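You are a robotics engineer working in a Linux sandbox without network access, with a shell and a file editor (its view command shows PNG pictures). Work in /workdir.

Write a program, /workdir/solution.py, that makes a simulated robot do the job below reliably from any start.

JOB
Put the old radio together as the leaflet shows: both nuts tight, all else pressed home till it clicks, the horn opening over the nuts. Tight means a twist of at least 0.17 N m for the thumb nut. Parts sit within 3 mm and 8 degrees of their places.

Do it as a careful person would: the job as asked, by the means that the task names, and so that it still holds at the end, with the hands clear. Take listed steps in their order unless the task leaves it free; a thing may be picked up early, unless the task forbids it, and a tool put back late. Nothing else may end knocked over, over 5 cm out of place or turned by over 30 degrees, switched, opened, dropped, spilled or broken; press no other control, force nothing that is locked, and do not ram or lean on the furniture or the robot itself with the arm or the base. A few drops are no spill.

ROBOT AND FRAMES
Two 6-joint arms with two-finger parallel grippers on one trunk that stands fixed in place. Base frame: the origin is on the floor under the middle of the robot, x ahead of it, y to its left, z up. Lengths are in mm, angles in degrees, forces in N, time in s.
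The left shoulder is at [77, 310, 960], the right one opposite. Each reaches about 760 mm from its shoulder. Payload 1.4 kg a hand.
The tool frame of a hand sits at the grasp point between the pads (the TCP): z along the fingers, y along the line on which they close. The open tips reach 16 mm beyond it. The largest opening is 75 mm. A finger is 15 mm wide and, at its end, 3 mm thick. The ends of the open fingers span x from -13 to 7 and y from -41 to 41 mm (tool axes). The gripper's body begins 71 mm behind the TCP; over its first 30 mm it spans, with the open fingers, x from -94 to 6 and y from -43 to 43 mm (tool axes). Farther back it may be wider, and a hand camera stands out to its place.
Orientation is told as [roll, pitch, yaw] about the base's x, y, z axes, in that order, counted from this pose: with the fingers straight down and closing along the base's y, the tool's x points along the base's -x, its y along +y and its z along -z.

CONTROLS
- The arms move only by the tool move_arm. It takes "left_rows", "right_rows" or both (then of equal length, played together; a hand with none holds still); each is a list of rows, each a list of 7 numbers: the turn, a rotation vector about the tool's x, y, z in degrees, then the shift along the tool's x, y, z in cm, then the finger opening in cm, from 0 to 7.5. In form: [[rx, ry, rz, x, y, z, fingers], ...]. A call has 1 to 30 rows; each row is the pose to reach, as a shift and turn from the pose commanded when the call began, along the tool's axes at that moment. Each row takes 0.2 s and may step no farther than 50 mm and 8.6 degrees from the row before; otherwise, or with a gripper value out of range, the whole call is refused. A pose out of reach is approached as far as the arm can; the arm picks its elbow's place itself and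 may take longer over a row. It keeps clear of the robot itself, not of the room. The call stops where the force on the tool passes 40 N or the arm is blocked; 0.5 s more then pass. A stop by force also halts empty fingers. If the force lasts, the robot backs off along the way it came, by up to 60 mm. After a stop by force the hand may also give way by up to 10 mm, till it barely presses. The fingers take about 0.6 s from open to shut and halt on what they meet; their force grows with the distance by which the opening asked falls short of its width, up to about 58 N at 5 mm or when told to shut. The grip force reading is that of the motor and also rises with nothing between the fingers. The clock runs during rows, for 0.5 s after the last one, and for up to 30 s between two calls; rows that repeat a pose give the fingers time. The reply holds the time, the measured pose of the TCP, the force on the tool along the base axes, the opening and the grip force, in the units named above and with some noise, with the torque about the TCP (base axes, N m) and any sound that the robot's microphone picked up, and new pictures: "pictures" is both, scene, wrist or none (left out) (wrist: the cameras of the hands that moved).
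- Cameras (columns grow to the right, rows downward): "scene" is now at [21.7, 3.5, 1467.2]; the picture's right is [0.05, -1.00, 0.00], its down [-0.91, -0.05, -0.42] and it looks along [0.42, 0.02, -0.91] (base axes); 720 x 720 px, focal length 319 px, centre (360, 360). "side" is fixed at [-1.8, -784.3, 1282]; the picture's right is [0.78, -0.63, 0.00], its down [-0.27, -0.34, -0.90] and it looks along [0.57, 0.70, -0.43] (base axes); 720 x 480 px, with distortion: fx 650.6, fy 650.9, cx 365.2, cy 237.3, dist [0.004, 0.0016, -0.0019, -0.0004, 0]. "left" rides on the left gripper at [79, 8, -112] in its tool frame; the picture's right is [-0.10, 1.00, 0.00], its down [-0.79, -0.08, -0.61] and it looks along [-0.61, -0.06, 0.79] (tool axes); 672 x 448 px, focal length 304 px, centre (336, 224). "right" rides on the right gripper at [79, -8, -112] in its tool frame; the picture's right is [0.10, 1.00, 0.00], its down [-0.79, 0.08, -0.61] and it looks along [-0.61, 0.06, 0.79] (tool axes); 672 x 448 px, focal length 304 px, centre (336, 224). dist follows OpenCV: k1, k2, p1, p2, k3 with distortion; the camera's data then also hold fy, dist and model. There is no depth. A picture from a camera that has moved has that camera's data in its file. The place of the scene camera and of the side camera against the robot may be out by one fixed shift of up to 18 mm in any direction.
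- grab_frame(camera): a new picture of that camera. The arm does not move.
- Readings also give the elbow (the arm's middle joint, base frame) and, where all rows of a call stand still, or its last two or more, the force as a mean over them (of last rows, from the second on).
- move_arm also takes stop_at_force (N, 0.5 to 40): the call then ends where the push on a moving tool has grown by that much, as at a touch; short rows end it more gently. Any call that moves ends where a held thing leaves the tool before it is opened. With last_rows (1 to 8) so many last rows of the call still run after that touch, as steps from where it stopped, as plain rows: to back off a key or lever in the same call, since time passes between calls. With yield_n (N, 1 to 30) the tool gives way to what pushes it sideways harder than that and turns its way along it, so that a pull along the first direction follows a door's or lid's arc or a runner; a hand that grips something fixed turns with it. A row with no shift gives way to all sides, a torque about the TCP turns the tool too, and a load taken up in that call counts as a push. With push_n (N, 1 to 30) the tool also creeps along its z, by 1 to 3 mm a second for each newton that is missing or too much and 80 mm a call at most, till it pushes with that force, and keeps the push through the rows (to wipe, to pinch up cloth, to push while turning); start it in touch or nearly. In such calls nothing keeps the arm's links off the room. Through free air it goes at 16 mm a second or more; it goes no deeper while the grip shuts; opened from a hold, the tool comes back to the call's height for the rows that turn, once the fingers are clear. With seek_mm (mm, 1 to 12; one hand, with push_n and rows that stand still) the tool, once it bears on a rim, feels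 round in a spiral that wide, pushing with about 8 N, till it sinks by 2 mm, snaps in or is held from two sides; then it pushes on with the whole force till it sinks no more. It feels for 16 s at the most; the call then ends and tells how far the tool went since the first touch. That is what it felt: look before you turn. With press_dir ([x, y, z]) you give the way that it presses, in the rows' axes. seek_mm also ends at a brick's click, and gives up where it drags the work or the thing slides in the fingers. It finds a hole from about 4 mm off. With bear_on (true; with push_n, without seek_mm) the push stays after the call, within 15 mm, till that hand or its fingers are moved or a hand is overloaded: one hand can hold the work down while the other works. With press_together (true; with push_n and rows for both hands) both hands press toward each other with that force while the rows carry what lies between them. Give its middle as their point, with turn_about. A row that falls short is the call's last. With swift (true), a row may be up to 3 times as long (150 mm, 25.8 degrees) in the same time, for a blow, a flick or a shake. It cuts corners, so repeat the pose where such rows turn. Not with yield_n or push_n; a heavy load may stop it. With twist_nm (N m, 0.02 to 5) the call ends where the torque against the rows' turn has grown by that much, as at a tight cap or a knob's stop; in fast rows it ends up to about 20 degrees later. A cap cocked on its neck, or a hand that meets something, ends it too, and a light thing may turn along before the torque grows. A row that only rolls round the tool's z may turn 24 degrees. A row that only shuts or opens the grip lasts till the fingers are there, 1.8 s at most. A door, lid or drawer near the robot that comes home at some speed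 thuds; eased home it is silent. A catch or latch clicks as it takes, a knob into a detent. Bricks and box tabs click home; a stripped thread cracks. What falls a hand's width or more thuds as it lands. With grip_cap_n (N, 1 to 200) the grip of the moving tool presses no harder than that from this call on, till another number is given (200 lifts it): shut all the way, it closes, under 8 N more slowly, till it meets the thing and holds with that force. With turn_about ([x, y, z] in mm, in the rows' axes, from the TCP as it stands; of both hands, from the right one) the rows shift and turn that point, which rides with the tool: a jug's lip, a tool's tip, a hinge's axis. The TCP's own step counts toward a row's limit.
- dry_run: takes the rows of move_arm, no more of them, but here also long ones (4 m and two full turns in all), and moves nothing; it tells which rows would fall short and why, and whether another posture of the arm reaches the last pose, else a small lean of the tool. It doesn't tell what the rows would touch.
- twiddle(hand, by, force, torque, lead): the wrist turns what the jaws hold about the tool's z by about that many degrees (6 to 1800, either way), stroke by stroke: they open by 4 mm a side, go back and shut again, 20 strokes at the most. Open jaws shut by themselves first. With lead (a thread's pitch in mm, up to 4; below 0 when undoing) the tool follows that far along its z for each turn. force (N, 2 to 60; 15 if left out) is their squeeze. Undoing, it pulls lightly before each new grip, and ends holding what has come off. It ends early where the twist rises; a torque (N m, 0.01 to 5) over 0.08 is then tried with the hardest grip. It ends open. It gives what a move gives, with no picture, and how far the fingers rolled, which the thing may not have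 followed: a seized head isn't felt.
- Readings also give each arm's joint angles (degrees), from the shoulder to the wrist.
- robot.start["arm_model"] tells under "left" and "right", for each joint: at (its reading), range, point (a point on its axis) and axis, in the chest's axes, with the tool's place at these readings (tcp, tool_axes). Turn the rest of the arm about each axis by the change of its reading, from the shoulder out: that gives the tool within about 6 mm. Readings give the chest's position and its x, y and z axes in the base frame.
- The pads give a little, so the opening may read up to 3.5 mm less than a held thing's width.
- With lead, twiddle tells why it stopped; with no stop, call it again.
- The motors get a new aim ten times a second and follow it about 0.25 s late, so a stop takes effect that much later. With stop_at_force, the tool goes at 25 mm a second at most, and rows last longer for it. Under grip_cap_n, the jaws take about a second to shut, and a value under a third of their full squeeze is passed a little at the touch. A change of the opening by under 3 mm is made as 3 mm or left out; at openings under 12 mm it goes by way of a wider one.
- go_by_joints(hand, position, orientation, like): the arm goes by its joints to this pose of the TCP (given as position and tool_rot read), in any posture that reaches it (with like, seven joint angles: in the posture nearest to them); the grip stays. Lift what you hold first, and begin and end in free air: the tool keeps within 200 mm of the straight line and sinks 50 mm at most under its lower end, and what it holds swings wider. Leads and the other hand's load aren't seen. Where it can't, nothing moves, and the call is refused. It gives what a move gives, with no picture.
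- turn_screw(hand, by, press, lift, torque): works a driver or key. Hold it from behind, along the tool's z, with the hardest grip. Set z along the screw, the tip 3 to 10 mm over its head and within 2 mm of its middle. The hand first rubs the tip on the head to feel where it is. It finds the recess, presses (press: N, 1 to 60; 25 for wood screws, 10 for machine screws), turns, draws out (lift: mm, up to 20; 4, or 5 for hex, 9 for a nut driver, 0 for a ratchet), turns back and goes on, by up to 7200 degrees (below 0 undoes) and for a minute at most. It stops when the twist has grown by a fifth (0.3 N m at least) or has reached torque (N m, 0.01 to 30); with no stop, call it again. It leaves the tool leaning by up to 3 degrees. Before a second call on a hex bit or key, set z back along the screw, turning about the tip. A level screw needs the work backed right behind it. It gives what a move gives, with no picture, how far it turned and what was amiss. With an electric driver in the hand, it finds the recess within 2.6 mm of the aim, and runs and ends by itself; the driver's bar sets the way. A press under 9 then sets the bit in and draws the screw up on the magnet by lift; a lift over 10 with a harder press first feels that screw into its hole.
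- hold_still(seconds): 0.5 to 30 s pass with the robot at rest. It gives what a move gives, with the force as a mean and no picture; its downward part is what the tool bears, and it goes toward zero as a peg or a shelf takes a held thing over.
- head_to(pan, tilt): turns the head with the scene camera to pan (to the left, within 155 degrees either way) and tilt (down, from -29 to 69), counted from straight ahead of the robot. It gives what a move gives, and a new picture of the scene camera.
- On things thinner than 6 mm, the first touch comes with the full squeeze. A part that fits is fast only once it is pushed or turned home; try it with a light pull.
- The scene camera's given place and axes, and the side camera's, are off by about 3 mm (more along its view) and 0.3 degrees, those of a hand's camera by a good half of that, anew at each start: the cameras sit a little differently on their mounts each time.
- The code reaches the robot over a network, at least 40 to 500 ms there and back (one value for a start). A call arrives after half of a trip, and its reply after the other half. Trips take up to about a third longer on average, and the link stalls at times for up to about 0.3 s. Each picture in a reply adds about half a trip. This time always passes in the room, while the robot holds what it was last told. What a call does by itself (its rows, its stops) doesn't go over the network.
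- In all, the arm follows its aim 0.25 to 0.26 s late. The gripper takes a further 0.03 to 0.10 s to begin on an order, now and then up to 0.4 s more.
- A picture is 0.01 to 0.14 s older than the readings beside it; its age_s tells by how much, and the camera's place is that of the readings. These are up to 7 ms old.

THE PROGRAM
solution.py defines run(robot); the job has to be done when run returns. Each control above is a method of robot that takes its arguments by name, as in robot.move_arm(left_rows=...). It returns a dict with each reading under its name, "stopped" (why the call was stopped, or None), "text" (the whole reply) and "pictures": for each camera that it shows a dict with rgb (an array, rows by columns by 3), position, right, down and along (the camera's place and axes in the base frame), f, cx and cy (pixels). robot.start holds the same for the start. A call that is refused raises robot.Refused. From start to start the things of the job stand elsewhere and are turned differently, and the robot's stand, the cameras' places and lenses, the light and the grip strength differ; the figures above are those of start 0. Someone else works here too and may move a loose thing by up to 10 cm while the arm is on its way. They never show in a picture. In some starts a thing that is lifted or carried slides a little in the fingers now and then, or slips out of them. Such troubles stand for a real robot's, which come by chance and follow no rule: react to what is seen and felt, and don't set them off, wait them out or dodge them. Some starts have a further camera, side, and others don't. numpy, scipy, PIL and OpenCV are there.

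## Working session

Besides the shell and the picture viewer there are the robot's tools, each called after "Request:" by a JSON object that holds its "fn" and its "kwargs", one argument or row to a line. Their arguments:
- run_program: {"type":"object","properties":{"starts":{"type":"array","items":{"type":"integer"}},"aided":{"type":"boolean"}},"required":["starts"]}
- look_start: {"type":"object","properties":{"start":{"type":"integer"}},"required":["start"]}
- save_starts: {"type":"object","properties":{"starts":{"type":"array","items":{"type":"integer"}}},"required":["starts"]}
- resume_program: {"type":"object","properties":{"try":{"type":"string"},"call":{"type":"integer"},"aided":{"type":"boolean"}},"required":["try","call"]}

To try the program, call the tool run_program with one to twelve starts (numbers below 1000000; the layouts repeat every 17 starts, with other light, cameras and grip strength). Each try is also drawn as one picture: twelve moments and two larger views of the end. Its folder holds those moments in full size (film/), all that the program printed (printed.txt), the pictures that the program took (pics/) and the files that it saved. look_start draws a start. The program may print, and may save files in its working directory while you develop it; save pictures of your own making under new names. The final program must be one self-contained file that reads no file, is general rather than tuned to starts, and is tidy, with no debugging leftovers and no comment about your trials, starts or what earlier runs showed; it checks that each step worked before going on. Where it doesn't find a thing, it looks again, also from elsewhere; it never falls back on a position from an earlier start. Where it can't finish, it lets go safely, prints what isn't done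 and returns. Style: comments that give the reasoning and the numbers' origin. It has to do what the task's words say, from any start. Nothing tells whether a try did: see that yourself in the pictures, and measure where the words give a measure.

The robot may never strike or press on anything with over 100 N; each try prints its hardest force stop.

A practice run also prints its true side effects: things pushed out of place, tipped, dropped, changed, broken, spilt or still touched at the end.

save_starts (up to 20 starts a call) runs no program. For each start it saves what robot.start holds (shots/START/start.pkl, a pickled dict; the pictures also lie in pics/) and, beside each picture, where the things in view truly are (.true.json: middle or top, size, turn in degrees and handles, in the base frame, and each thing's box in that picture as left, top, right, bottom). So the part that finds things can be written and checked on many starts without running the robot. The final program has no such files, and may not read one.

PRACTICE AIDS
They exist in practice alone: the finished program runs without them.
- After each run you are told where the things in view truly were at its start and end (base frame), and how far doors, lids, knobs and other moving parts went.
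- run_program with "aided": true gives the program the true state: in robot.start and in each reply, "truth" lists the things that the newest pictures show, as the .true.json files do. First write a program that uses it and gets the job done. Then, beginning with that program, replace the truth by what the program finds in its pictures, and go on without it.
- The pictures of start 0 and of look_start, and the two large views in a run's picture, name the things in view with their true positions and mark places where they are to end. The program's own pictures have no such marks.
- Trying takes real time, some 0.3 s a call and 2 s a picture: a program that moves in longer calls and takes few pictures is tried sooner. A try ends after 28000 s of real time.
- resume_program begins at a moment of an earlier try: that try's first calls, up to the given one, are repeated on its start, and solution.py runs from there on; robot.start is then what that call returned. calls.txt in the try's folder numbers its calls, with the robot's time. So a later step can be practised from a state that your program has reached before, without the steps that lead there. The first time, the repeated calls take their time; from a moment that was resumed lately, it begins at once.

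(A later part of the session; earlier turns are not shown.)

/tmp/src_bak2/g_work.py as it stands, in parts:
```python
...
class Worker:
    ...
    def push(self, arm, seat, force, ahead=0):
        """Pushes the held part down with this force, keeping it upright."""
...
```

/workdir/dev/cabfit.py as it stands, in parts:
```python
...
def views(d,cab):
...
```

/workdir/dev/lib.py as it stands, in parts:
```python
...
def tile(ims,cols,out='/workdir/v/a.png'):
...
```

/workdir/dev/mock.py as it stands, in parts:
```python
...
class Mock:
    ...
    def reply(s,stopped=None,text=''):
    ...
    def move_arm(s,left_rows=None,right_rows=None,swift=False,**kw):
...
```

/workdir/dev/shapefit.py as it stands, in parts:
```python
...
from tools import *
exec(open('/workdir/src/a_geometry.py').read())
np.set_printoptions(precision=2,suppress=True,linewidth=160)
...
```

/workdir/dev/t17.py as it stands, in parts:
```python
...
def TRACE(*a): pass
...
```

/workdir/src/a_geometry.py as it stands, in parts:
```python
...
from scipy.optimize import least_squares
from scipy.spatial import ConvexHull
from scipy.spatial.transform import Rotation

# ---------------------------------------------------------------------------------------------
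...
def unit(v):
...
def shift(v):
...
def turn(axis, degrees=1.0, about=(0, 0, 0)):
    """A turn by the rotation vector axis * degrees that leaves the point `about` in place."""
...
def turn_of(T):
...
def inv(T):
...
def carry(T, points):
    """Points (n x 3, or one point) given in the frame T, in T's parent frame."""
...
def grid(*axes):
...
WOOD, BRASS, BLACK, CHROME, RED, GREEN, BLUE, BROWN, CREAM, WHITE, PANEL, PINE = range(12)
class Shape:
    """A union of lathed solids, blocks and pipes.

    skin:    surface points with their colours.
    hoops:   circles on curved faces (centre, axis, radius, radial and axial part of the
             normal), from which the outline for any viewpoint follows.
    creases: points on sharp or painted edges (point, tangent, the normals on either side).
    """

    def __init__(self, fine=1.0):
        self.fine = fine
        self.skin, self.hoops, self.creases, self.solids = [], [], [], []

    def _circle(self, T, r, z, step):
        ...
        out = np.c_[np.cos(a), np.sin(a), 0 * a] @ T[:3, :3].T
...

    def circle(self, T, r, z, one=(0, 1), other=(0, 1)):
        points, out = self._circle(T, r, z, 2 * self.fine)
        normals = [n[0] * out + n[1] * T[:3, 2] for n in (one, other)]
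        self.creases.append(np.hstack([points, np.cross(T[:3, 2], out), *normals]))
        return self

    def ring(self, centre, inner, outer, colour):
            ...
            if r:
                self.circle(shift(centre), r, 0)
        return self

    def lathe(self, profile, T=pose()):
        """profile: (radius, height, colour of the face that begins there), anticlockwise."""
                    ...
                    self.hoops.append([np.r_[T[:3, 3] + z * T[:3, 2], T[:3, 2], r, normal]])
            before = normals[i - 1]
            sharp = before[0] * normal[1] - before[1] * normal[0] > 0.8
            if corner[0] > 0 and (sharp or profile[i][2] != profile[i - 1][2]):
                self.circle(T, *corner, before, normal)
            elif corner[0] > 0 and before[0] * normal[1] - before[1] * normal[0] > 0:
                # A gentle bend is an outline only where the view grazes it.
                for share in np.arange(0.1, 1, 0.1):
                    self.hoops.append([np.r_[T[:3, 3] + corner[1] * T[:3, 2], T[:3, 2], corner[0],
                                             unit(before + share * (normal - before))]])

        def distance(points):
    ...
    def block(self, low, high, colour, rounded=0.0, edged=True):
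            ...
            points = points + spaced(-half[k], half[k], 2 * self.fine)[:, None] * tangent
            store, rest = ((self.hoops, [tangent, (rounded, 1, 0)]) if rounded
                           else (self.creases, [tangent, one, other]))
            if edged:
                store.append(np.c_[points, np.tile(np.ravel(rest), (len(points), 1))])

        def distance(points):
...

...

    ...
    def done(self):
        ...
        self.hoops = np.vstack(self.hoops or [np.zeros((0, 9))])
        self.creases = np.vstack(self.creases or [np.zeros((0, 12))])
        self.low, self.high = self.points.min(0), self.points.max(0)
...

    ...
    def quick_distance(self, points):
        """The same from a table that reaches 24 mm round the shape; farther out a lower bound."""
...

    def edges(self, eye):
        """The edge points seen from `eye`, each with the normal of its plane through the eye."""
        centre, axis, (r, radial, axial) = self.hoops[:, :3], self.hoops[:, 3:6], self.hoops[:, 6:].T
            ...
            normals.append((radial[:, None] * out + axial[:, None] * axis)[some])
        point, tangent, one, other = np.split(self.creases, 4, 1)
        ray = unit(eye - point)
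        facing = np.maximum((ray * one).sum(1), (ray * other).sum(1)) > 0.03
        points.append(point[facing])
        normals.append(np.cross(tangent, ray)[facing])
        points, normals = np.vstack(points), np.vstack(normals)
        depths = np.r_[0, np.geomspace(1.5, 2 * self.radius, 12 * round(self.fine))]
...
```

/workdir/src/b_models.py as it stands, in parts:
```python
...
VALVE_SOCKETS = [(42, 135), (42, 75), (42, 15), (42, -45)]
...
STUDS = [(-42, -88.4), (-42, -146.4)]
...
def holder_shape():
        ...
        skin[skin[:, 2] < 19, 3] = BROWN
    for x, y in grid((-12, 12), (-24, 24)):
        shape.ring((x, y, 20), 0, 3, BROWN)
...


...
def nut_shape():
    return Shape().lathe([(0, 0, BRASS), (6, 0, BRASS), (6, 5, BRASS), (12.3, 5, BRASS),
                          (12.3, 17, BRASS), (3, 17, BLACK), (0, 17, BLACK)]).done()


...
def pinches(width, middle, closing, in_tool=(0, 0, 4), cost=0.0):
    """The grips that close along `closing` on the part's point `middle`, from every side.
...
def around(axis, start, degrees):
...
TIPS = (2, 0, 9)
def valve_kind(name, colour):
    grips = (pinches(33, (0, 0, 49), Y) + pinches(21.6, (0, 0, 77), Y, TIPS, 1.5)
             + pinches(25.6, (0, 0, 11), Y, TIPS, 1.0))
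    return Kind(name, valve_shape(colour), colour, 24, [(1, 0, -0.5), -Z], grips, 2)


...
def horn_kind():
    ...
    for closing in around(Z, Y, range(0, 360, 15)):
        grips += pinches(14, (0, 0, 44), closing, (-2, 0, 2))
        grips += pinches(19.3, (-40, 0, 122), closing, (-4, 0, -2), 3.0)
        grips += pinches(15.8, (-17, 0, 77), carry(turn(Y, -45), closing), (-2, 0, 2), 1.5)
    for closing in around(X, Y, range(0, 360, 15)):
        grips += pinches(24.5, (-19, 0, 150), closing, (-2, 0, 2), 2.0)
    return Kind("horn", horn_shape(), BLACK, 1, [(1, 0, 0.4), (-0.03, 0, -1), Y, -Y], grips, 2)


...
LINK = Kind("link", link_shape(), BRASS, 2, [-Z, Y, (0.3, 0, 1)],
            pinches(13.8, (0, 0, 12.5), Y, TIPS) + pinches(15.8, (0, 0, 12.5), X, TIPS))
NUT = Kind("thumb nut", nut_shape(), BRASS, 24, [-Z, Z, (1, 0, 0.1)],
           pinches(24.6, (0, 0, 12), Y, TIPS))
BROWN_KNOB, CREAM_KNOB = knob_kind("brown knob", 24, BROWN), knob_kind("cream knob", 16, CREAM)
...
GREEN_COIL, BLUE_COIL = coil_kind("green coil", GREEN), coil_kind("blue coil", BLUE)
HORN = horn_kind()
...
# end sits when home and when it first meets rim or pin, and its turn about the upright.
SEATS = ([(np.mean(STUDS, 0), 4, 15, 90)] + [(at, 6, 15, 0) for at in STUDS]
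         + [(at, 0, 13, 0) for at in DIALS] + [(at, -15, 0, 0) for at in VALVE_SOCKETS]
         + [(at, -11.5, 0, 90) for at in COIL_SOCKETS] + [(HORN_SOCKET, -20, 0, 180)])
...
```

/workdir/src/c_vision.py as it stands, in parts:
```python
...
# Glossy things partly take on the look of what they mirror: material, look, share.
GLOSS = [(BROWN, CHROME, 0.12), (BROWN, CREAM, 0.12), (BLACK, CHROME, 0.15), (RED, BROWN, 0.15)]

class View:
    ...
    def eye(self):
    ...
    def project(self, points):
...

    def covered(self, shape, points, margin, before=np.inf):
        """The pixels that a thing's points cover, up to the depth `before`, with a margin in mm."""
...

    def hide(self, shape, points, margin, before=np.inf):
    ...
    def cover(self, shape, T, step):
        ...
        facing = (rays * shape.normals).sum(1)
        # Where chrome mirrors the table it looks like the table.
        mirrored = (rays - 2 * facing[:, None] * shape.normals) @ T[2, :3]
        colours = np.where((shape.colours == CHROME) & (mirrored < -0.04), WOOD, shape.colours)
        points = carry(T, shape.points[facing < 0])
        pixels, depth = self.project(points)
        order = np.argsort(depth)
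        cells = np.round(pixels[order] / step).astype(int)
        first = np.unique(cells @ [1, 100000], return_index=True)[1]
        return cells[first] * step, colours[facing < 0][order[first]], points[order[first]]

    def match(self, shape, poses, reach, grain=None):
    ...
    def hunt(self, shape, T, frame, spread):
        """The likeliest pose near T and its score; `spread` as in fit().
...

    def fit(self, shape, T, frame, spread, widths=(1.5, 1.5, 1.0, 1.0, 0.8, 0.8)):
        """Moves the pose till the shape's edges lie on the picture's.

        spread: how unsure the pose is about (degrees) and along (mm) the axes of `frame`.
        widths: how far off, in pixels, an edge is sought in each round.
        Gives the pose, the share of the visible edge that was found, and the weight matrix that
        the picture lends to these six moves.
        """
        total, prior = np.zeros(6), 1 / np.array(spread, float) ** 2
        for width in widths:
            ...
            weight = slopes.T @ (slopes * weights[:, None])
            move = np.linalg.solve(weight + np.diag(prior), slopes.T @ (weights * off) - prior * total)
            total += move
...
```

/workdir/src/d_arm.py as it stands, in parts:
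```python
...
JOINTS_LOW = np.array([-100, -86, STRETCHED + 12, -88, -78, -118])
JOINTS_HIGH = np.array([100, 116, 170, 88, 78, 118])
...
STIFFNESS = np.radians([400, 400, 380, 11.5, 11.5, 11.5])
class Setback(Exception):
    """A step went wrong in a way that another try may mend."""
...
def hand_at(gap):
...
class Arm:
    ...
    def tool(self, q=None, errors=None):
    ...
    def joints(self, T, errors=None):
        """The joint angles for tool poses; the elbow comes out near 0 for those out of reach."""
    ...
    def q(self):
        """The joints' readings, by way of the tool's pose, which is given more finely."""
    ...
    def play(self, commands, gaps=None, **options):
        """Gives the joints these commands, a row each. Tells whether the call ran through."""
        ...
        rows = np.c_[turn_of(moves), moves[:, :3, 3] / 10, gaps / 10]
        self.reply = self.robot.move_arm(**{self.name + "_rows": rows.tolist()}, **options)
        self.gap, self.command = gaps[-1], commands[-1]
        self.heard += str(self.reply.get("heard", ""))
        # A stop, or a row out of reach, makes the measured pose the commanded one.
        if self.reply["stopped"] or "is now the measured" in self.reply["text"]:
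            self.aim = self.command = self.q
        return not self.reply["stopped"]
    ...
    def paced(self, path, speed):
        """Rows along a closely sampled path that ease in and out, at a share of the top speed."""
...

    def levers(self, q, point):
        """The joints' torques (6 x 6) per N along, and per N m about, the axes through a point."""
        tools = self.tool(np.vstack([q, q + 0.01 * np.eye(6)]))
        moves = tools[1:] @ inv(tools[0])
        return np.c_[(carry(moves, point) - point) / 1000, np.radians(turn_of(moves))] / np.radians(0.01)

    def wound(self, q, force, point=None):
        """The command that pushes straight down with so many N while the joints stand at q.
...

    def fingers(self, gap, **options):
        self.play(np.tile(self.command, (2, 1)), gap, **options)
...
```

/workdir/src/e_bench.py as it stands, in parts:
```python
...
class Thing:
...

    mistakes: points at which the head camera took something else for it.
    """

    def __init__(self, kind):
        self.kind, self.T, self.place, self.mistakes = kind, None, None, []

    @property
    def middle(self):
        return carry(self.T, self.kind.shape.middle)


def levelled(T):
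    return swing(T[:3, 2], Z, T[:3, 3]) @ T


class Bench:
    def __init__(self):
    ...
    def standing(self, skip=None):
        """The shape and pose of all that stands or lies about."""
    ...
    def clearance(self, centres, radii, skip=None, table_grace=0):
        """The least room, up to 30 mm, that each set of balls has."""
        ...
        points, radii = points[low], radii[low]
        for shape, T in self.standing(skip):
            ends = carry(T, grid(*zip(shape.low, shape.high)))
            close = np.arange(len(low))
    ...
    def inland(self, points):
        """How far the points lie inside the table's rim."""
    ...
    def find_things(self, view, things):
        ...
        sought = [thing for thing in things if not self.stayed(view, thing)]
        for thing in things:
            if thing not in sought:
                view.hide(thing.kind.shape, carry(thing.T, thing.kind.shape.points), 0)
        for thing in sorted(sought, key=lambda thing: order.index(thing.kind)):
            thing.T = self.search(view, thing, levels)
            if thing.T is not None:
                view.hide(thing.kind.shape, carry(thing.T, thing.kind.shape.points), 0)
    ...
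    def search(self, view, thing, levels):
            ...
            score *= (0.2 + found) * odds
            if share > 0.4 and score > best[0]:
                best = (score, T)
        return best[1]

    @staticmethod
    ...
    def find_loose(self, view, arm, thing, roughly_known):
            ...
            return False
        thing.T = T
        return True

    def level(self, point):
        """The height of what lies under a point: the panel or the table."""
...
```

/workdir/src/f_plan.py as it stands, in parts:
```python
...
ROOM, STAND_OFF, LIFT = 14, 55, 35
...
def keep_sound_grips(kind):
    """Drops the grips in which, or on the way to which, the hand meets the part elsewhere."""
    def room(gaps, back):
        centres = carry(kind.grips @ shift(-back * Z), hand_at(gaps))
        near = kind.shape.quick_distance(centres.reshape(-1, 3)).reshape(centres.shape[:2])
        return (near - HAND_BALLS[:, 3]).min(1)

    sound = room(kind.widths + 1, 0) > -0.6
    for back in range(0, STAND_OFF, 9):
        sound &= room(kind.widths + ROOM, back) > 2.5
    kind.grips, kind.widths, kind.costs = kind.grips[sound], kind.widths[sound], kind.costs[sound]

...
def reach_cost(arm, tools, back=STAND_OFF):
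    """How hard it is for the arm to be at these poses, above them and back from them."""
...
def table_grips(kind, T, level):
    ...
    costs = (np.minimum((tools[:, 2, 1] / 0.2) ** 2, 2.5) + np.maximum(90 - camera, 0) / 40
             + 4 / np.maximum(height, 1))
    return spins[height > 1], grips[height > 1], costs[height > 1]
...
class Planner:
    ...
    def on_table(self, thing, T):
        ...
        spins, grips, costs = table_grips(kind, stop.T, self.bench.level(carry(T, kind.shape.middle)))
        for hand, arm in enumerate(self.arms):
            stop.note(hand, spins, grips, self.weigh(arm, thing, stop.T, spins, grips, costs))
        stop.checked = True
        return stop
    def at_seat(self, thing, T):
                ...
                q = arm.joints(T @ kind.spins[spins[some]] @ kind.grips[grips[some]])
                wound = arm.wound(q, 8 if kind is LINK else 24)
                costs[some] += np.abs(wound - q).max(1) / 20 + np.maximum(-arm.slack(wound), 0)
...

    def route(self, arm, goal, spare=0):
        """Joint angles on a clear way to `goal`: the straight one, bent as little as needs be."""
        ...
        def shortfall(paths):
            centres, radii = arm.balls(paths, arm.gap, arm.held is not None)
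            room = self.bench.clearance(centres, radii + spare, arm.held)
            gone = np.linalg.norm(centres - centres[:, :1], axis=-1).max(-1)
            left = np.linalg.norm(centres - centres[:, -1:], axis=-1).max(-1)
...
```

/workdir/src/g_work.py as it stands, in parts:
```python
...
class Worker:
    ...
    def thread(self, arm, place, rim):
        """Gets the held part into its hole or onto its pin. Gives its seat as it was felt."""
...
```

```bash
cd /workdir; cp -r src /tmp/src_bak4; python - <<'EOF'
import re
def sub(path, old, new, count=1):
    s=open(path).read()
    assert s.count(old)>=1, (path, old)
    assert count!=1 or s.count(old)==1, (path, old, s.count(old))
    open(path,'w').write(s.replace(old,new))
A='src/a_geometry.py'
sub(A,'''    creases: points on sharp or painted edges (point, tangent, the normals on either side).
''','''    creases: points on edges (point, tangent, the normals on either side, and whether it shows
             from everywhere; a gentle bend shows only as part of the outline).
''')
sub(A,'''    def circle(self, T, r, z, one=(0, 1), other=(0, 1)):
        points, out = self._circle(T, r, z, 2 * self.fine)
        normals = [n[0] * out + n[1] * T[:3, 2] for n in (one, other)]
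        self.creases.append(np.hstack([points, np.cross(T[:3, 2], out), *normals]))
        return self
''','''    def _crease(self, T, r, z, one=(0, 1), other=(0, 1), sharp=True):
        points, out = self._circle(T, r, z, 2 * self.fine)
        normals = [n[0] * out + n[1] * T[:3, 2] for n in (one, other)]
        self.creases.append(np.column_stack([points, np.cross(T[:3, 2], out), *normals,
                                             np.full(len(points), sharp)]))
''')
sub(A,"self.circle(shift(centre), r, 0)","self._crease(shift(centre), r, 0)")
sub(A,'''            before = normals[i - 1]
            sharp = before[0] * normal[1] - before[1] * normal[0] > 0.8
            if corner[0] > 0 and (sharp or profile[i][2] != profile[i - 1][2]):
                self.circle(T, *corner, before, normal)
            elif corner[0] > 0 and before[0] * normal[1] - before[1] * normal[0] > 0:
                # A gentle bend is an outline only where the view grazes it.
                for share in np.arange(0.1, 1, 0.1):
                    self.hoops.append([np.r_[T[:3, 3] + corner[1] * T[:3, 2], T[:3, 2], corner[0],
                                             unit(before + share * (normal - before))]])
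''','''            before, colour = normals[i - 1], profile[i][2]
            bend = before[0] * normal[1] - before[1] * normal[0]
            # In chrome the mirror image jumps even at a gentle bend.
            sharp = bend > 0.8 or colour != profile[i - 1][2] or colour == CHROME
            if corner[0] > 0 and (sharp or bend > 0):
                self._crease(T, *corner, before, normal, sharp)
''')
sub(A,'''            store, rest = ((self.hoops, [tangent, (rounded, 1, 0)]) if rounded
                           else (self.creases, [tangent, one, other]))
            if edged:
                store.append(np.c_[points, np.tile(np.ravel(rest), (len(points), 1))])
''','''            store, rest = ((self.hoops, np.r_[tangent, rounded, 1, 0]) if rounded
                           else (self.creases, np.r_[tangent, one, other, 1]))
            if edged:
                store.append(np.c_[points, np.tile(rest, (len(points), 1))])
''')
sub(A,"[np.zeros((0, 12))]","[np.zeros((0, 13))]")
sub(A,'''        point, tangent, one, other = np.split(self.creases, 4, 1)
        ray = unit(eye - point)
        facing = np.maximum((ray * one).sum(1), (ray * other).sum(1)) > 0.03
        points.append(point[facing])
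        normals.append(np.cross(tangent, ray)[facing])
''','''        point, tangent, one, other = np.split(self.creases[:, :12], 4, 1)
        ray = unit(eye - point)
        faces = ((ray * one).sum(1) > 0.03).astype(int) + ((ray * other).sum(1) > 0.03)
        shown = (faces == 1) | (faces == 2) & (self.creases[:, 12] > 0)
        points.append(point[shown])
        normals.append(np.cross(tangent, ray)[shown])
''')
sub(A,'''    def edges(self, eye):
''','''    def sunk(self, other, T):
        """The share of another shape, at the pose T in this one's frame, that lies within it."""
        return np.mean(self.quick_distance(carry(T, other.sparse)) < 0)

    def edges(self, eye):
''')
B='src/b_models.py'
sub(B,"grid((-12, 12), (-24, 24))","grid((-9, 9), (-29, 29))")
sub(B,'''    return Shape().lathe([(0, 0, BRASS), (6, 0, BRASS), (6, 5, BRASS), (12.3, 5, BRASS),
                          (12.3, 17, BRASS), (3, 17, BLACK), (0, 17, BLACK)]).done()''',
'''    return Shape().lathe([(0, 0, BRASS), (6, 0, BRASS), (6, 5, BRASS), (12.4, 5, BRASS),
                          (12.4, 17, BRASS), (3, 17, BLACK), (0, 17, BLACK)]).done()''')
sub(B,'''    grips = (pinches(33, (0, 0, 49), Y) + pinches(21.6, (0, 0, 77), Y, TIPS, 1.5)
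             + pinches(25.6, (0, 0, 11), Y, TIPS, 1.0))''','''    # Its ends are too short to forgive a miss of some mm.
    grips = (pinches(33, (0, 0, 49), Y) + pinches(21.6, (0, 0, 77), Y, TIPS, 3.0)
             + pinches(25.6, (0, 0, 11), Y, TIPS, 2.0))''')
sub(B,'''        grips += pinches(14, (0, 0, 44), closing, (-2, 0, 2))
        grips += pinches(19.3, (-40, 0, 122), closing, (-4, 0, -2), 3.0)
        grips += pinches(15.8, (-17, 0, 77), carry(turn(Y, -45), closing), (-2, 0, 2), 1.5)
    for closing in around(X, Y, range(0, 360, 15)):
        grips += pinches(24.5, (-19, 0, 150), closing, (-2, 0, 2), 2.0)
''','''        grips += pinches(14, (0, 0, 44), closing, (-2, 0, 2))
        grips += pinches(15.8, (-17, 0, 77), carry(turn(Y, -45), closing), (-2, 0, 2), 0.5)
        grips += pinches(19.3, (-40, 0, 122), closing, (-4, 0, -2), 1.0)
        grips += pinches(22.5, (-31, 0, 148), carry(turn(Y, 70), closing), (-2, 0, 2), 1.0)
''')
sub(B,"pinches(24.6, (0, 0, 12), Y, TIPS))","pinches(24.8, (0, 0, 12), Y, (1, 0, 9)))")
sub(B,"[(at, 6, 15, 0) for at in STUDS]","[(at, 6, 16, 0) for at in STUDS]")
sub(B,"[(at, -15, 0, 0) for at in VALVE_SOCKETS]","[(at, -11.5, 0, 0) for at in VALVE_SOCKETS]")
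C='src/c_vision.py'
sub(C,'''GLOSS = [(BROWN, CHROME, 0.12), (BROWN, CREAM, 0.12), (BLACK, CHROME, 0.15), (RED, BROWN, 0.15)]''',
'''GLOSS = [(BROWN, CHROME, 0.12), (BROWN, CREAM, 0.12), (BLACK, CHROME, 0.15), (RED, BROWN, 0.15),
         (CHROME, WHITE, 0.1)]''')
sub(C,'''        # Where chrome mirrors the table it looks like the table.
        mirrored = (rays - 2 * facing[:, None] * shape.normals) @ T[2, :3]
        colours = np.where((shape.colours == CHROME) & (mirrored < -0.04), WOOD, shape.colours)
        points = carry(T, shape.points[facing < 0])
        pixels, depth = self.project(points)
        order = np.argsort(depth)
        cells = np.round(pixels[order] / step).astype(int)
        first = np.unique(cells @ [1, 100000], return_index=True)[1]
        return cells[first] * step, colours[facing < 0][order[first]], points[order[first]]
''','''        front, points = np.flatnonzero(facing < 0), carry(T, shape.points)
        pixels, depth = self.project(points[front])
        order = np.argsort(depth)
        cells = np.round(pixels[order] / step).astype(int)
        first = np.unique(cells @ [1, 100000], return_index=True)[1]
        # Where chrome mirrors what lies below it, its colour tells nothing.
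        mirrored = (rays - 2 * facing[:, None] * shape.normals) @ T[2, :3]
        first = first[((shape.colours != CHROME) | (mirrored > -0.04))[front[order[first]]]]
        return cells[first] * step, shape.colours[front[order[first]]], points[front[order[first]]]
''')
EOF
cat dev/t6.py dev/t20.py; sed -n 1,60p dev/lib.py; cat dev/t17.py
```

```text
import os;os.environ['OMP_NUM_THREADS']='1';os.environ['OPENBLAS_NUM_THREADS']='1'
exec(open('/workdir/dev/lib.py').read());from par import pmap
cv2.setNumThreads(0)
DEBUG=[]
NAME={'link':'brass link','thumb nut':'thumb nut','horn':'speaker horn','coil holder':'coil holder'}
def tname(k): return NAME.get(k.name) or {'knob':'radio knob','valve':'radio valve','coil':'tuning coil'}[k.name.split()[1]]
def one(a):
    d,p,truth=a
    t0=time.time();b=Bench();ok=b.first_sight(p);t1=time.time();b.survey(p);t2=time.time()
    off=b.cabinet[:3,3]-truth[0]['centre']-[0,0,25];s=''
    for th in b.things:
        if th.T is None: s+=' NONE:'+th.kind.name;continue
        c=carry(th.T,th.kind.shape.middle)-off;e=min((c-t['centre'] for t in truth if t['name']==tname(th.kind)),key=np.linalg.norm)
        if np.linalg.norm(e)>6: s+=' %s%s'%(th.kind.name,e.round())
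    before=[t.T for t in b.things]
    print(d[-8:],ok,'%.1f %.1f'%(t1-t0,t2-t1),s,flush=True)
    if len(sys.argv)>1:
        for x in DEBUG: print('  %s %s %.1f sc %.0f sh %.2f f %.2f'%x)
    v=View(p);v.T=b.head_error@v.T
    return d,(b.cabinet,b.table,b.wall,b.rim,before),overlay(v,b.standing(),size=(800,330) if len(sys.argv)==1 else (1600,700),rgb=p['rgb'],pad=12 if len(sys.argv)==1 else 60)
R=pmap(one,[a for a in scenes() if len(sys.argv)==1 or a[0][-2:] in sys.argv[1:]])
ims=[r[2] for r in R]
if len(sys.argv)==1:
    pickle.dump({r[0]:r[1] for r in R},open('dev/benches.pkl','wb'));tile(ims[:8],2);tile(ims[8:],2,'v/b.png')
else: tile(ims,1)
exec(open('/workdir/dev/looks.py').read())
ims=[]
for d in ('015_start0','015_start8','015_start3','015_start5'):
    for f in sorted(glob.glob('/workdir/runs/%s/looks/*.pkl'%d)):
        b,a,v,truth=load_look(f,False)
        for i in (6,8):
            t=b.things[i];T=a.part if a.held is t else t.T
            if T is None: continue
            px,dep=v.project(carry(T,t.kind.shape.middle))
            if dep<330 and dep>20 and 40<px[0]<630 and 40<px[1]<410:
                r=int(60*304/dep);u,w=px.astype(int)
                im=np.pad(a.picture()['rgb'],((300,300),(300,300),(0,0)))[w+300-r:w+300+r,u+300-r:u+300+r][::-1,::-1]
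                im=cv2.resize(im,(200,200),interpolation=cv2.INTER_CUBIC);cv2.putText(im,'%s %s %d d%d'%(d[-1],f[-8:-4],i,dep),(2,11),0,.4,(255,255,0));ims.append(im)
print(len(ims));tile(ims[::max(1,len(ims)//40+(len(ims)>40))][:40],8)
import sys,glob,pickle,time,os
sys.path.insert(0,'/workdir/dev')
def TRACE(*a): pass
for _f in sorted(glob.glob('/workdir/src/[a-y]_*.py')): exec(compile(open(_f).read(),_f,'exec'))
np.set_printoptions(precision=2,suppress=True,linewidth=170)
def loadlog(d):
    L=pickle.load(open(d+'/log.pkl','rb'))
    for e in L:
        for c,p in e['pics'].items(): p['path']=d+'/'+p['file']
    return L
def withrgb(p): return dict(p,rgb=cv2.imread(p['path'])[:,:,::-1].copy())
def tile(ims,cols,out='/workdir/v/a.png'):
    H=max(i.shape[0] for i in ims);W=max(i.shape[1] for i in ims)
    ims=[cv2.copyMakeBorder(np.ascontiguousarray(i),0,H-i.shape[0],0,W-i.shape[1],0) for i in ims]
    while len(ims)%cols: ims.append(ims[0]*0)
    cv2.imwrite(out,np.vstack([np.hstack(ims[i:i+cols]) for i in range(0,len(ims),cols)])[:,:,::-1])
def overlay(view,items,pad=12,size=(400,300),flip=False,rgb=None):
    im=np.clip(view.rgb,0,255).astype(np.uint8) if rgb is None else rgb
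    im=im.copy();im[view.free==0]=im[view.free==0]*.75+(0,0,30)
    U=[view.project(carry(T,s.edges(carry(inv(T),view.eye))[0]))[0] for s,T in items];uv=np.vstack(U)
    lo=np.clip(uv.min(0)-pad,0,np.array(im.shape[1::-1])-20).astype(int);hi=np.maximum(uv.max(0)+pad,lo+20).astype(int);im=im[lo[1]:hi[1],lo[0]:hi[0]]
    k=min(size[0]/im.shape[1],size[1]/im.shape[0]);im=cv2.resize(im,None,fx=k,fy=k,interpolation=cv2.INTER_CUBIC)
    for a in np.round((uv-lo+.5)*k-.5).astype(int):
        if 0<=a[0]<im.shape[1] and 0<=a[1]<im.shape[0]: im[a[1]:a[1]+1+(k>3),a[0]:a[0]+1+(k>3)]=(0,255,255)
    return im[::-1,::-1] if flip else im
def scenes():
    for d in sorted(glob.glob('/workdir/runs/00[467]_*')):
        L=loadlog(d)
        if len(L)>3: yield d,withrgb(L[3]['pics']['scene']),L[0]['truth']
KINDS=PARTS+[HOLDER]
def truth_poses(truth):
    """cabinet pose and the part poses (in the order of KINDS) from a full truth list"""
    c=truth[0];cab=shift(np.array(c['centre'])+[0,0,25])@turn(Z,c['yaw']+90);out=[]
    assert len(truth)==14
    for k,t in zip(KINDS,truth[1:]):
        n=t['name'];y=t['yaw'];tilt=t['tilt']
        R={'brass link':turn(Z,y),'radio valve':turn(Z,y+90)@turn(X,-tilt),'tuning coil':turn(Z,y)@turn(Y,tilt),'speaker horn':turn(Z,y-90)@turn(Y,tilt),'coil holder':turn(Z,y+90)}.get(n,pose())
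        out.append(shift(t['centre'])@R@shift(-k.shape.middle))
    return cab,out
import os;os.environ['OMP_NUM_THREADS']='1';os.environ['OPENBLAS_NUM_THREADS']='1'
exec(open('/workdir/dev/lib.py').read());exec(open('/workdir/dev/replay.py').read());from par import pmap
def TRACE(*a): pass
B=pickle.load(open('dev/benches.pkl','rb'))
def one(d):
    b=Bench();b.cabinet,b.table,b.wall,b.rim,Ts=B[d]
    for th,s in zip(b.things[:11],SEATS): th.place=s
    arms=[Arm(_R,'left'),Arm(_R,'right')]
    for a in arms: a.errors[8]=b.table-740
    P=Planner(b,arms);st=P.at_seat(b.things[11],b.cabinet@SEATS[11]);s=d[-8:]+' %s'%b.cabinet[:2,3].round()
    for w in np.unique(HORN.widths):
        c=np.where(HORN.widths==w,st.costs,np.inf);h,g=np.unravel_index(c.argmin(),c.shape);T=st.T@HORN.grips[g]
        s+=' | w%.0f n%d'%(w,np.isfinite(c).sum())+(' %s c%.1f z%s'%('LR'[h],c.min(),T[:3,2].round(1)) if np.isfinite(c.min()) else '')
    print(s)
pmap(one,list(B))
```

```bash
cd /workdir; cat > /tmp/sub.py <<'EOF'
def sub(path, old, new):
    s=open(path).read()
    assert s.count(old)==1, (path, old, s.count(old))
    open(path,'w').write(s.replace(old,new))
A,B,C,D,E,F,G,ZD=['/workdir/src/'+n+'.py' for n in 'a_geometry b_models c_vision d_arm e_bench f_plan g_work z_debug'.split()]
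EOF
cp /tmp/sub.py dev/sub.py; python - <<'EOF'
exec(open('/workdir/dev/sub.py').read())
sub(B,'''carry(turn(Y, 70), closing), (-2, 0, 2), 1.0)
''','''carry(turn(Y, 70), closing), (-2, 0, 2), 1.0)
        grips += pinches(26, (-19, 0, 150), carry(turn(Y, 90), closing), (-2, 0, 2), 2.5)
''')
# ---- vision: a full prior for fit(), and balls to hide
sub(C,'''        spread: how unsure the pose is about (degrees) and along (mm) the axes of `frame`.
''','''        spread: how unsure the pose is about (degrees) and along (mm) the axes of `frame`.
        known:  the weight matrix of another picture that the pose has been fitted to already.
''')
sub(C,"def fit(self, shape, T, frame, spread, widths=(1.5, 1.5, 1.0, 1.0, 0.8, 0.8)):","def fit(self, shape, T, frame, spread, widths, known=0):")
sub(C,"total, prior = np.zeros(6), 1 / np.array(spread, float) ** 2","total, prior = np.zeros(6), np.diag(1 / np.array(spread, float) ** 2) + known")
sub(C,"move = np.linalg.solve(weight + np.diag(prior), slopes.T @ (weights * off) - prior * total)","move = np.linalg.solve(weight + prior, slopes.T @ (weights * off) - prior @ total)")
sub(C,'''    def covered(self, shape''','''    def hide_balls(self, centres, radii):
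        for pixel, depth, radius in zip(*self.project(centres), radii):
            if depth > 20:
                cv2.circle(self.free, tuple(map(int, pixel)), int(radius * self.f / depth) + 2, 0, -1)

    def covered(self, shape''')
# ---- arm
sub(D,'''        self.reply = self.robot.move_arm(**{self.name + "_rows": rows.tolist()}, **options)
''','''        try:
            self.reply = self.robot.move_arm(**{self.name + "_rows": rows.tolist()}, **options)
        except self.robot.Refused as refusal:
            self.aim = self.q
            raise Setback(f"a move was refused ({refusal})")
''')
sub(D,'''    def levers(self, q, point):
        """The joints' torques (6 x 6) per N along, and per N m about, the axes through a point."""
        tools = self.tool(np.vstack([q, q + 0.01 * np.eye(6)]))
        moves = tools[1:] @ inv(tools[0])
        return np.c_[(carry(moves, point) - point) / 1000, np.radians(turn_of(moves))] / np.radians(0.01)

''','')
s=open(D).read()
i=s.index('    def wound(self');j=s.index('    def fingers(self')
s=s[:i]+'''    def wound(self, q, force, point=(0, 0, 0)):
        """The command that pushes with this force (N, a vector) while the joints stand at q.

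        A plain move downward would fold the soft wrist and shove the part sideways. So each joint
        is wound up by just the torque that the force, through `point` of the tool, asks of it.
        """
        tools = self.tool(q[..., None, :] + np.vstack([np.zeros(6), 0.01 * np.eye(6)]))
        work = carry(tools, point) @ force / 1000
        return q + (work[..., 1:] - work[..., :1]) / np.radians(0.01) / STIFFNESS

    @property
    def thrust(self):
        """The way to push: down, or toward the horn's plug, as the horn would swivel otherwise."""
        return unit(self.part[:3, 3] - self.tool()[:3, 3]) if self.held.kind is HORN else -Z

    def bear(self, T, force):
        """Aims the held part at the pose T nearby and pushes it down."""
        self.aim = self.joints(T @ inv(self.grip))
        wound = np.clip(self.wound(self.aim, force * self.thrust, self.grip[:3, 3]),
                        JOINTS_LOW - (0, 0, 8, 0, 0, 0), JOINTS_HIGH)
        return self.play(self.paced(np.linspace(self.command, wound, 10), 0.5))

    def couple(self, force):
        """The torque on the held part beyond that of this push. Readings are good to 0.15 N m."""
        lever = (self.part[:3, 3] - self.tool()[:3, 3]) / 1000
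        torque = self.torque + np.cross(lever, force * self.thrust)
        return torque - np.clip(torque, -0.15, 0.15)

'''+s[j:]
open(D,'w').write(s)
sub(D,'''    @property
    def part(self):''','''    @property
    def torque(self):
        return np.array(self.reply[self.name + "_wrist_torque"])

    @property
    def away(self):
        return np.abs(self.q - self.parked).max() < 3

    @property
    def part(self):''')
# ---- bench
sub(E,'''    mistakes: points at which the head camera took something else for it.
    """

    def __init__(self, kind):
        self.kind, self.T, self.place, self.mistakes = kind, None, None, []
''','''    known:    where it was last laid down or seen from close by.
    mistakes: points at which the head camera took something else for it.
    turned:   for a nut, by how many degrees it has gone down its thread.
    """

    def __init__(self, kind):
        self.kind, self.T, self.place, self.known = kind, None, None, None
        self.mistakes, self.turned = [], 0
''')
sub(E,'''def levelled(T):''','''def clash(shape, T, other, at):
    """Whether two things would share so much room that one of them must be a mistake."""
    return max(shape.sunk(other, inv(T) @ at), other.sunk(shape, inv(at) @ T)) > 0.2


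def levelled(T):''')
sub(E,'''        for shape, T in self.standing(skip):
            ends''','''        # A thing may well still be where it was, though the head camera no longer makes it out.
        doubts = [(thing.kind.shape, thing.known) for thing in self.things
                  if thing is not skip and thing.known is not None and thing.known is not thing.T]
        for shape, T in self.standing(skip) + doubts:
            ends''')
sub(E,'''        for thing in things:
            if thing not in sought:
                view.hide(thing.kind.shape, carry(thing.T, thing.kind.shape.points), 0)
''','''        for thing in things:
            if thing in sought:
                thing.T = None
            else:
                view.hide(thing.kind.shape, carry(thing.T, thing.kind.shape.points), 0)
''')
sub(E,'''            if share > 0.4 and score > best[0]:
                best = (score, T)
''','''            if share > 0.4 and score > best[0]:
                if not any(clash(shape, T, *other) for other in self.standing()[1:]):
                    best = (score, T)
''')
sub(E,'''        thing.T = T
        return True

    def level''','''        thing.T = thing.known = T
        return True

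    def level''')
s=open(E).read()
s+='''
    def find_horn(self, views, arm):
        """The held horn's pose from views that the other hand took of it and of its socket."""
        shape, T, pinch = HORN.shape, arm.part, arm.tool()
        for view in views:
            # What is in the socket already does not show.
            points = carry(T, shape.points)
            view.hide(shape, points[points[:, 2] < self.cabinet[2, 3] + 1], 1)
        for view in views:
            T = view.hunt(shape, T, pinch, (1.5, 3, 1.5, 2, 2, 2) if view is views[0] else [1] * 6)[0]
        shares, weight = [], 0
        for view in views * 2:
            T, found, weight = view.fit(shape, T, T, (2, 2, 2, 4, 4, 4), (1.5, 1, 1), weight)
            shares.append(found)
        for view in views:
            TRACE("horn", view, shape, T, min(shares[-2:]))
        # The whole shape gives its lean, but where the plug is only the plug itself may tell.
        weight = 0
        for view in views:
            view.free &= view.covered(shape, carry(T, shape.points[shape.points[:, 2] < 40]), 4)
        for view in views * 2:
            T, found, weight = view.fit(shape, T, T, (0.01, 0.01, 0.01, 2, 2, 2), (1.5, 1, 0.8), weight)
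            shares.append(found)
        for view in views:
            TRACE("horn", view, shape, T, min(shares[-2:]))
        return T if np.mean(shares[-2:]) > 0.4 else None
'''
open(E,'w').write(s)
# ---- plan
sub(F,'''    def room(gaps, back):
        centres = carry(kind.grips @ shift(-back * Z), hand_at(gaps))
''','''    def room(gaps, off):
        centres = carry(kind.grips @ shift(off), hand_at(gaps))
''')
sub(F,'''    sound = room(kind.widths + 1, 0) > -0.6
    for back in range(0, STAND_OFF, 9):
        sound &= room(kind.widths + ROOM, back) > 2.5
''','''    sound = room(kind.widths + 1, 0 * X) > -0.6
    if kind.fold == 2 and kind.shape.high[2] > 40:
        # A coil's ring stands out beyond its base, so a hand that is a little off would catch it.
        sound &= np.minimum(room(kind.widths + 3, 3 * X), room(kind.widths + 3, -3 * X)) > -0.6
    for back in range(0, STAND_OFF, 9):
        sound &= room(kind.widths + ROOM, -back * Z) > 2.5
'''.replace("kind.fold == 2 and kind.shape.high[2] > 40","kind in (GREEN_COIL, BLUE_COIL)"))
sub(F,'''             + 4 / np.maximum(height, 1))''','''             + 4 / np.maximum(height, 1) + kind.costs[grips])''')
sub(F,"wound = arm.wound(q, 8 if kind is LINK else 24)","wound = arm.wound(q, -(8 if kind is LINK else 24) * Z)")
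sub(F,'''            for hand, arm in enumerate(self.arms):
                costs = base + reach_cost(arm, tools) + 30 / room[:, None]
''','''            # What slips from the fingers near the table's rim goes over it.
            risk = 30 / room + np.maximum(130 - bench.inland(poses[:, :3, 3]), 0) / 40
            for hand, arm in enumerate(self.arms):
                costs = base + reach_cost(arm, tools) + risk[:, None]
''')
sub(F,'''    def route(self, arm, goal, spare=0):''','''    def other(self, arm):
        return self.arms[arm is self.arms[0]]

    def apart(self, arm, centres, radii):
        """The least room that each set of balls has from the other arm and its load."""
        other = self.other(arm)
        if other.away:
            return np.full(centres.shape[:-2], np.inf)
        balls, sizes = other.balls(other.q, other.opening)
        room = cdist(centres.reshape(-1, 3), balls[sizes > 8]) - sizes[sizes > 8]
        room = room.min(1)
        if other.held:
            load = other.held.kind.shape.quick_distance(carry(inv(other.part), centres.reshape(-1, 3)))
            room = np.minimum(room, load)
        return (room.reshape(centres.shape[:-1]) - radii).min(-1)

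    def route(self, arm, goal, spare=0):''')
sub(F,'''            room = self.bench.clearance(centres, radii + spare, arm.held)
''','''            room = np.minimum(self.bench.clearance(centres, radii + spare, arm.held),
                              self.apart(arm, centres, radii + 10))
''')
sub(A,"from scipy.spatial import ConvexHull\n","from scipy.spatial import ConvexHull\nfrom scipy.spatial.distance import cdist\n")
EOF
python dev/t17.py
```

```text
_start10 [540.   9.] | w14 n2 R c1.6 z[ 0.   0.8 -0.6] | w16 n1 R c4.2 z[ 0.1  1.  -0.2] | w19 n0 | w22 n1 R c2.1 z[ 0.6 -0.  -0.8] | w26 n11 R c3.5 z[ 0.5  0.4 -0.7]
_start17 [591. -36.] | w14 n0 | w16 n0 | w19 n0 | w22 n0 | w26 n4 R c3.4 z[ 0.5  0.7 -0.4]
_start18 [528. -48.] | w14 n2 R c1.6 z[ 0.   0.8 -0.6] | w16 n1 R c4.8 z[ 0.1  1.  -0.2] | w19 n0 | w22 n3 R c1.9 z[ 0.5  0.2 -0.8] | w26 n13 R c3.4 z[ 0.5  0.2 -0.8]
_start19 [531.  33.] | w14 n4 L c1.5 z[-0.  -0.8 -0.6] | w16 n25 L c1.4 z[ 0.5 -0.6 -0.7] | w19 n45 R c2.0 z[ 0.9 -0.  -0.5] | w22 n49 L c1.6 z[ 0.3 -0.  -0.9] | w26 n100 L c3.1 z[ 0.3 -0.  -0.9]
_start23 [535. -38.] | w14 n2 R c1.8 z[ 0.   0.8 -0.6] | w16 n1 R c4.8 z[ 0.1  1.  -0.2] | w19 n0 | w22 n2 R c2.0 z[ 0.6 -0.  -0.8] | w26 n12 R c3.4 z[ 0.5  0.6 -0.6]
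_start25 [543.   4.] | w14 n2 R c1.7 z[ 0.   0.8 -0.6] | w16 n1 R c4.3 z[ 0.1  1.  -0.2] | w19 n0 | w22 n1 R c2.1 z[ 0.6 -0.  -0.8] | w26 n11 R c3.5 z[ 0.5  0.4 -0.7]
_start28 [581.  63.] | w14 n0 | w16 n0 | w19 n0 | w22 n0 | w26 n7 R c3.6 z[ 0.3  0.9 -0.2]
_start31 [543.  55.] | w14 n2 R c1.7 z[-0.   0.8 -0.6] | w16 n1 R c3.7 z[ 0.1  1.  -0.2] | w19 n0 | w22 n0 | w26 n12 R c3.4 z[ 0.3  0.8 -0.5]
```

```bash
cd /workdir; sed -i 's/    print(s)$/    print(s,flush=True)/' dev/t17.py; python dev/t17.py | sort; cat dev/t9.py; cat dev/par.py
```

```text
_start10 [540.   9.] | w14 n2 R c1.6 z[ 0.   0.8 -0.6] | w16 n1 R c4.2 z[ 0.1  1.  -0.2] | w19 n0 | w22 n1 R c2.1 z[ 0.6 -0.  -0.8] | w26 n11 R c3.5 z[ 0.5  0.4 -0.7]
_start15 [536.  57.] | w14 n2 R c1.7 z[ 0.   0.8 -0.6] | w16 n1 R c3.6 z[ 0.1  1.  -0.2] | w19 n0 | w22 n1 R c3.8 z[ 0.6 -0.  -0.8] | w26 n12 R c3.4 z[ 0.3  0.8 -0.5]
_start17 [591. -36.] | w14 n0 | w16 n0 | w19 n0 | w22 n0 | w26 n4 R c3.4 z[ 0.5  0.7 -0.4]
_start18 [528. -48.] | w14 n2 R c1.6 z[ 0.   0.8 -0.6] | w16 n1 R c4.8 z[ 0.1  1.  -0.2] | w19 n0 | w22 n3 R c1.9 z[ 0.5  0.2 -0.8] | w26 n13 R c3.4 z[ 0.5  0.2 -0.8]
_start19 [531.  33.] | w14 n4 L c1.5 z[-0.  -0.8 -0.6] | w16 n25 L c1.4 z[ 0.5 -0.6 -0.7] | w19 n45 R c2.0 z[ 0.9 -0.  -0.5] | w22 n49 L c1.6 z[ 0.3 -0.  -0.9] | w26 n100 L c3.1 z[ 0.3 -0.  -0.9]
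_start20 [531. -29.] | w14 n2 R c1.6 z[ 0.   0.8 -0.6] | w16 n1 R c4.7 z[ 0.1  1.  -0.2] | w19 n0 | w22 n2 R c2.0 z[ 0.6 -0.  -0.8] | w26 n12 R c3.4 z[ 0.5  0.2 -0.8]
_start21 [594. -94.] | w14 n0 | w16 n0 | w19 n0 | w22 n0 | w26 n2 R c3.6 z[ 0.5  0.8 -0.4]
_start22 [528. -91.] | w14 n1 R c2.8 z[ 0.   0.8 -0.6] | w16 n0 | w19 n0 | w22 n4 R c1.9 z[ 0.5  0.2 -0.8] | w26 n13 R c3.3 z[ 0.5  0.4 -0.7]
_start23 [535. -38.] | w14 n2 R c1.8 z[ 0.   0.8 -0.6] | w16 n1 R c4.8 z[ 0.1  1.  -0.2] | w19 n0 | w22 n2 R c2.0 z[ 0.6 -0.  -0.8] | w26 n12 R c3.4 z[ 0.5  0.6 -0.6]
_start24 [586.  23.] | w14 n0 | w16 n0 | w19 n0 | w22 n0 | w26 n5 R c3.5 z[ 0.5  0.8 -0.4]
_start25 [543.   4.] | w14 n2 R c1.7 z[ 0.   0.8 -0.6] | w16 n1 R c4.3 z[ 0.1  1.  -0.2] | w19 n0 | w22 n1 R c2.1 z[ 0.6 -0.  -0.8] | w26 n11 R c3.5 z[ 0.5  0.4 -0.7]
_start26 [527. -14.] | w14 n2 R c1.6 z[-0.   0.8 -0.6] | w16 n1 R c4.6 z[ 0.1  1.  -0.2] | w19 n0 | w22 n2 R c2.0 z[ 0.6  0.  -0.8] | w26 n12 R c3.4 z[ 0.5  0.4 -0.7]
_start28 [581.  63.] | w14 n0 | w16 n0 | w19 n0 | w22 n0 | w26 n7 R c3.6 z[ 0.3  0.9 -0.2]
_start29 [533. -84.] | w14 n1 R c3.1 z[ 0.   0.8 -0.6] | w16 n0 | w19 n0 | w22 n4 R c1.9 z[ 0.5  0.2 -0.8] | w26 n11 R c3.4 z[ 0.5  0.4 -0.7]
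_start31 [543.  55.] | w14 n2 R c1.7 z[-0.   0.8 -0.6] | w16 n1 R c3.7 z[ 0.1  1.  -0.2] | w19 n0 | w22 n0 | w26 n12 R c3.4 z[ 0.3  0.8 -0.5]
_start33 [538.  19.] | w14 n2 R c1.6 z[ 0.   0.8 -0.6] | w16 n1 R c4.1 z[ 0.1  1.  -0.2] | w19 n0 | w22 n1 R c2.1 z[ 0.6 -0.  -0.8] | w26 n11 R c3.5 z[ 0.5  0.4 -0.7]
import os;os.environ['OMP_NUM_THREADS']='1';os.environ['OPENBLAS_NUM_THREADS']='1'
exec(open('/workdir/dev/lib.py').read());exec(open('/workdir/dev/replay.py').read());from par import pmap
LAST=[]
def TRACE(*a): LAST[:]=a
print({k.name:len(k.grips) for k in PARTS})
B=pickle.load(open('dev/benches.pkl','rb'));TR={d:t for d,p,t in scenes()}
def tilt(T): return angle(T[:3,2],-Z)*(1 if T[2,0]<0 else -1)
ONLY=[int(x) for x in os.environ.get('ONLY','').split()]
def one(d):
    b=Bench();b.cabinet,b.table,b.wall,b.rim,Ts=B[d]
    cab,TT=truth_poses(TR[d]);off=b.cabinet@inv(cab)
    for th,T,T2 in zip(b.things,Ts,TT): th.T=T if th.kind not in (HOLDER,) else off@T2
    arms=[Arm(_R,'left'),Arm(_R,'right')]
    for a in arms: a.errors[8]=b.table-740
    P=Planner(b,arms);s=d[-8:]+' cab %s\n'%b.cabinet[:2,3]
    for n,(th,seat) in enumerate(zip(b.things,SEATS)):
        if not ONLY or n in ONLY:
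          s+='  %-12s'%th.kind.name
          for k in range(5):
            t0=time.time();m=None
            for o in P.hindrances(th): m=m or P.next_move(o,0,th)
            m=m or P.next_move(th,0);dt=time.time()-t0
            if m is None:
                s+=' NONE take %.1f fit %.1f'%(P.on_table(th,th.T).costs.min(),P.at_seat(th,b.cabinet@seat).costs.min());break
            G=m.thing.kind.grips[m.grip]
            s+=' [%s%s w%.0f %+.0f>%+.0f c%.1f(%.1f,%.1f)%s %.0fs]'%('' if m.thing is th else m.thing.kind.name+' ',m.arm.name[0].upper(),m.thing.kind.widths[m.grip],tilt(m.start@G),tilt(m.end@G),*LAST[4:7],' STAND' if not m.final and m.end[2,2]>.9 and m.thing.kind.shape.high[2]>50 else '',dt)
            m.thing.T=m.end
            if m.final: break
          s+='\n'
        th.T=None;th.place=seat
    print(s,end='',flush=True)
pmap(one,[d for d in B if len(sys.argv)==1 or d[-2:] in sys.argv[1:]])
import multiprocessing as _mp
def pmap(f,L):
    with _mp.get_context('fork').Pool(2) as p: return p.map(f,L,1)
```

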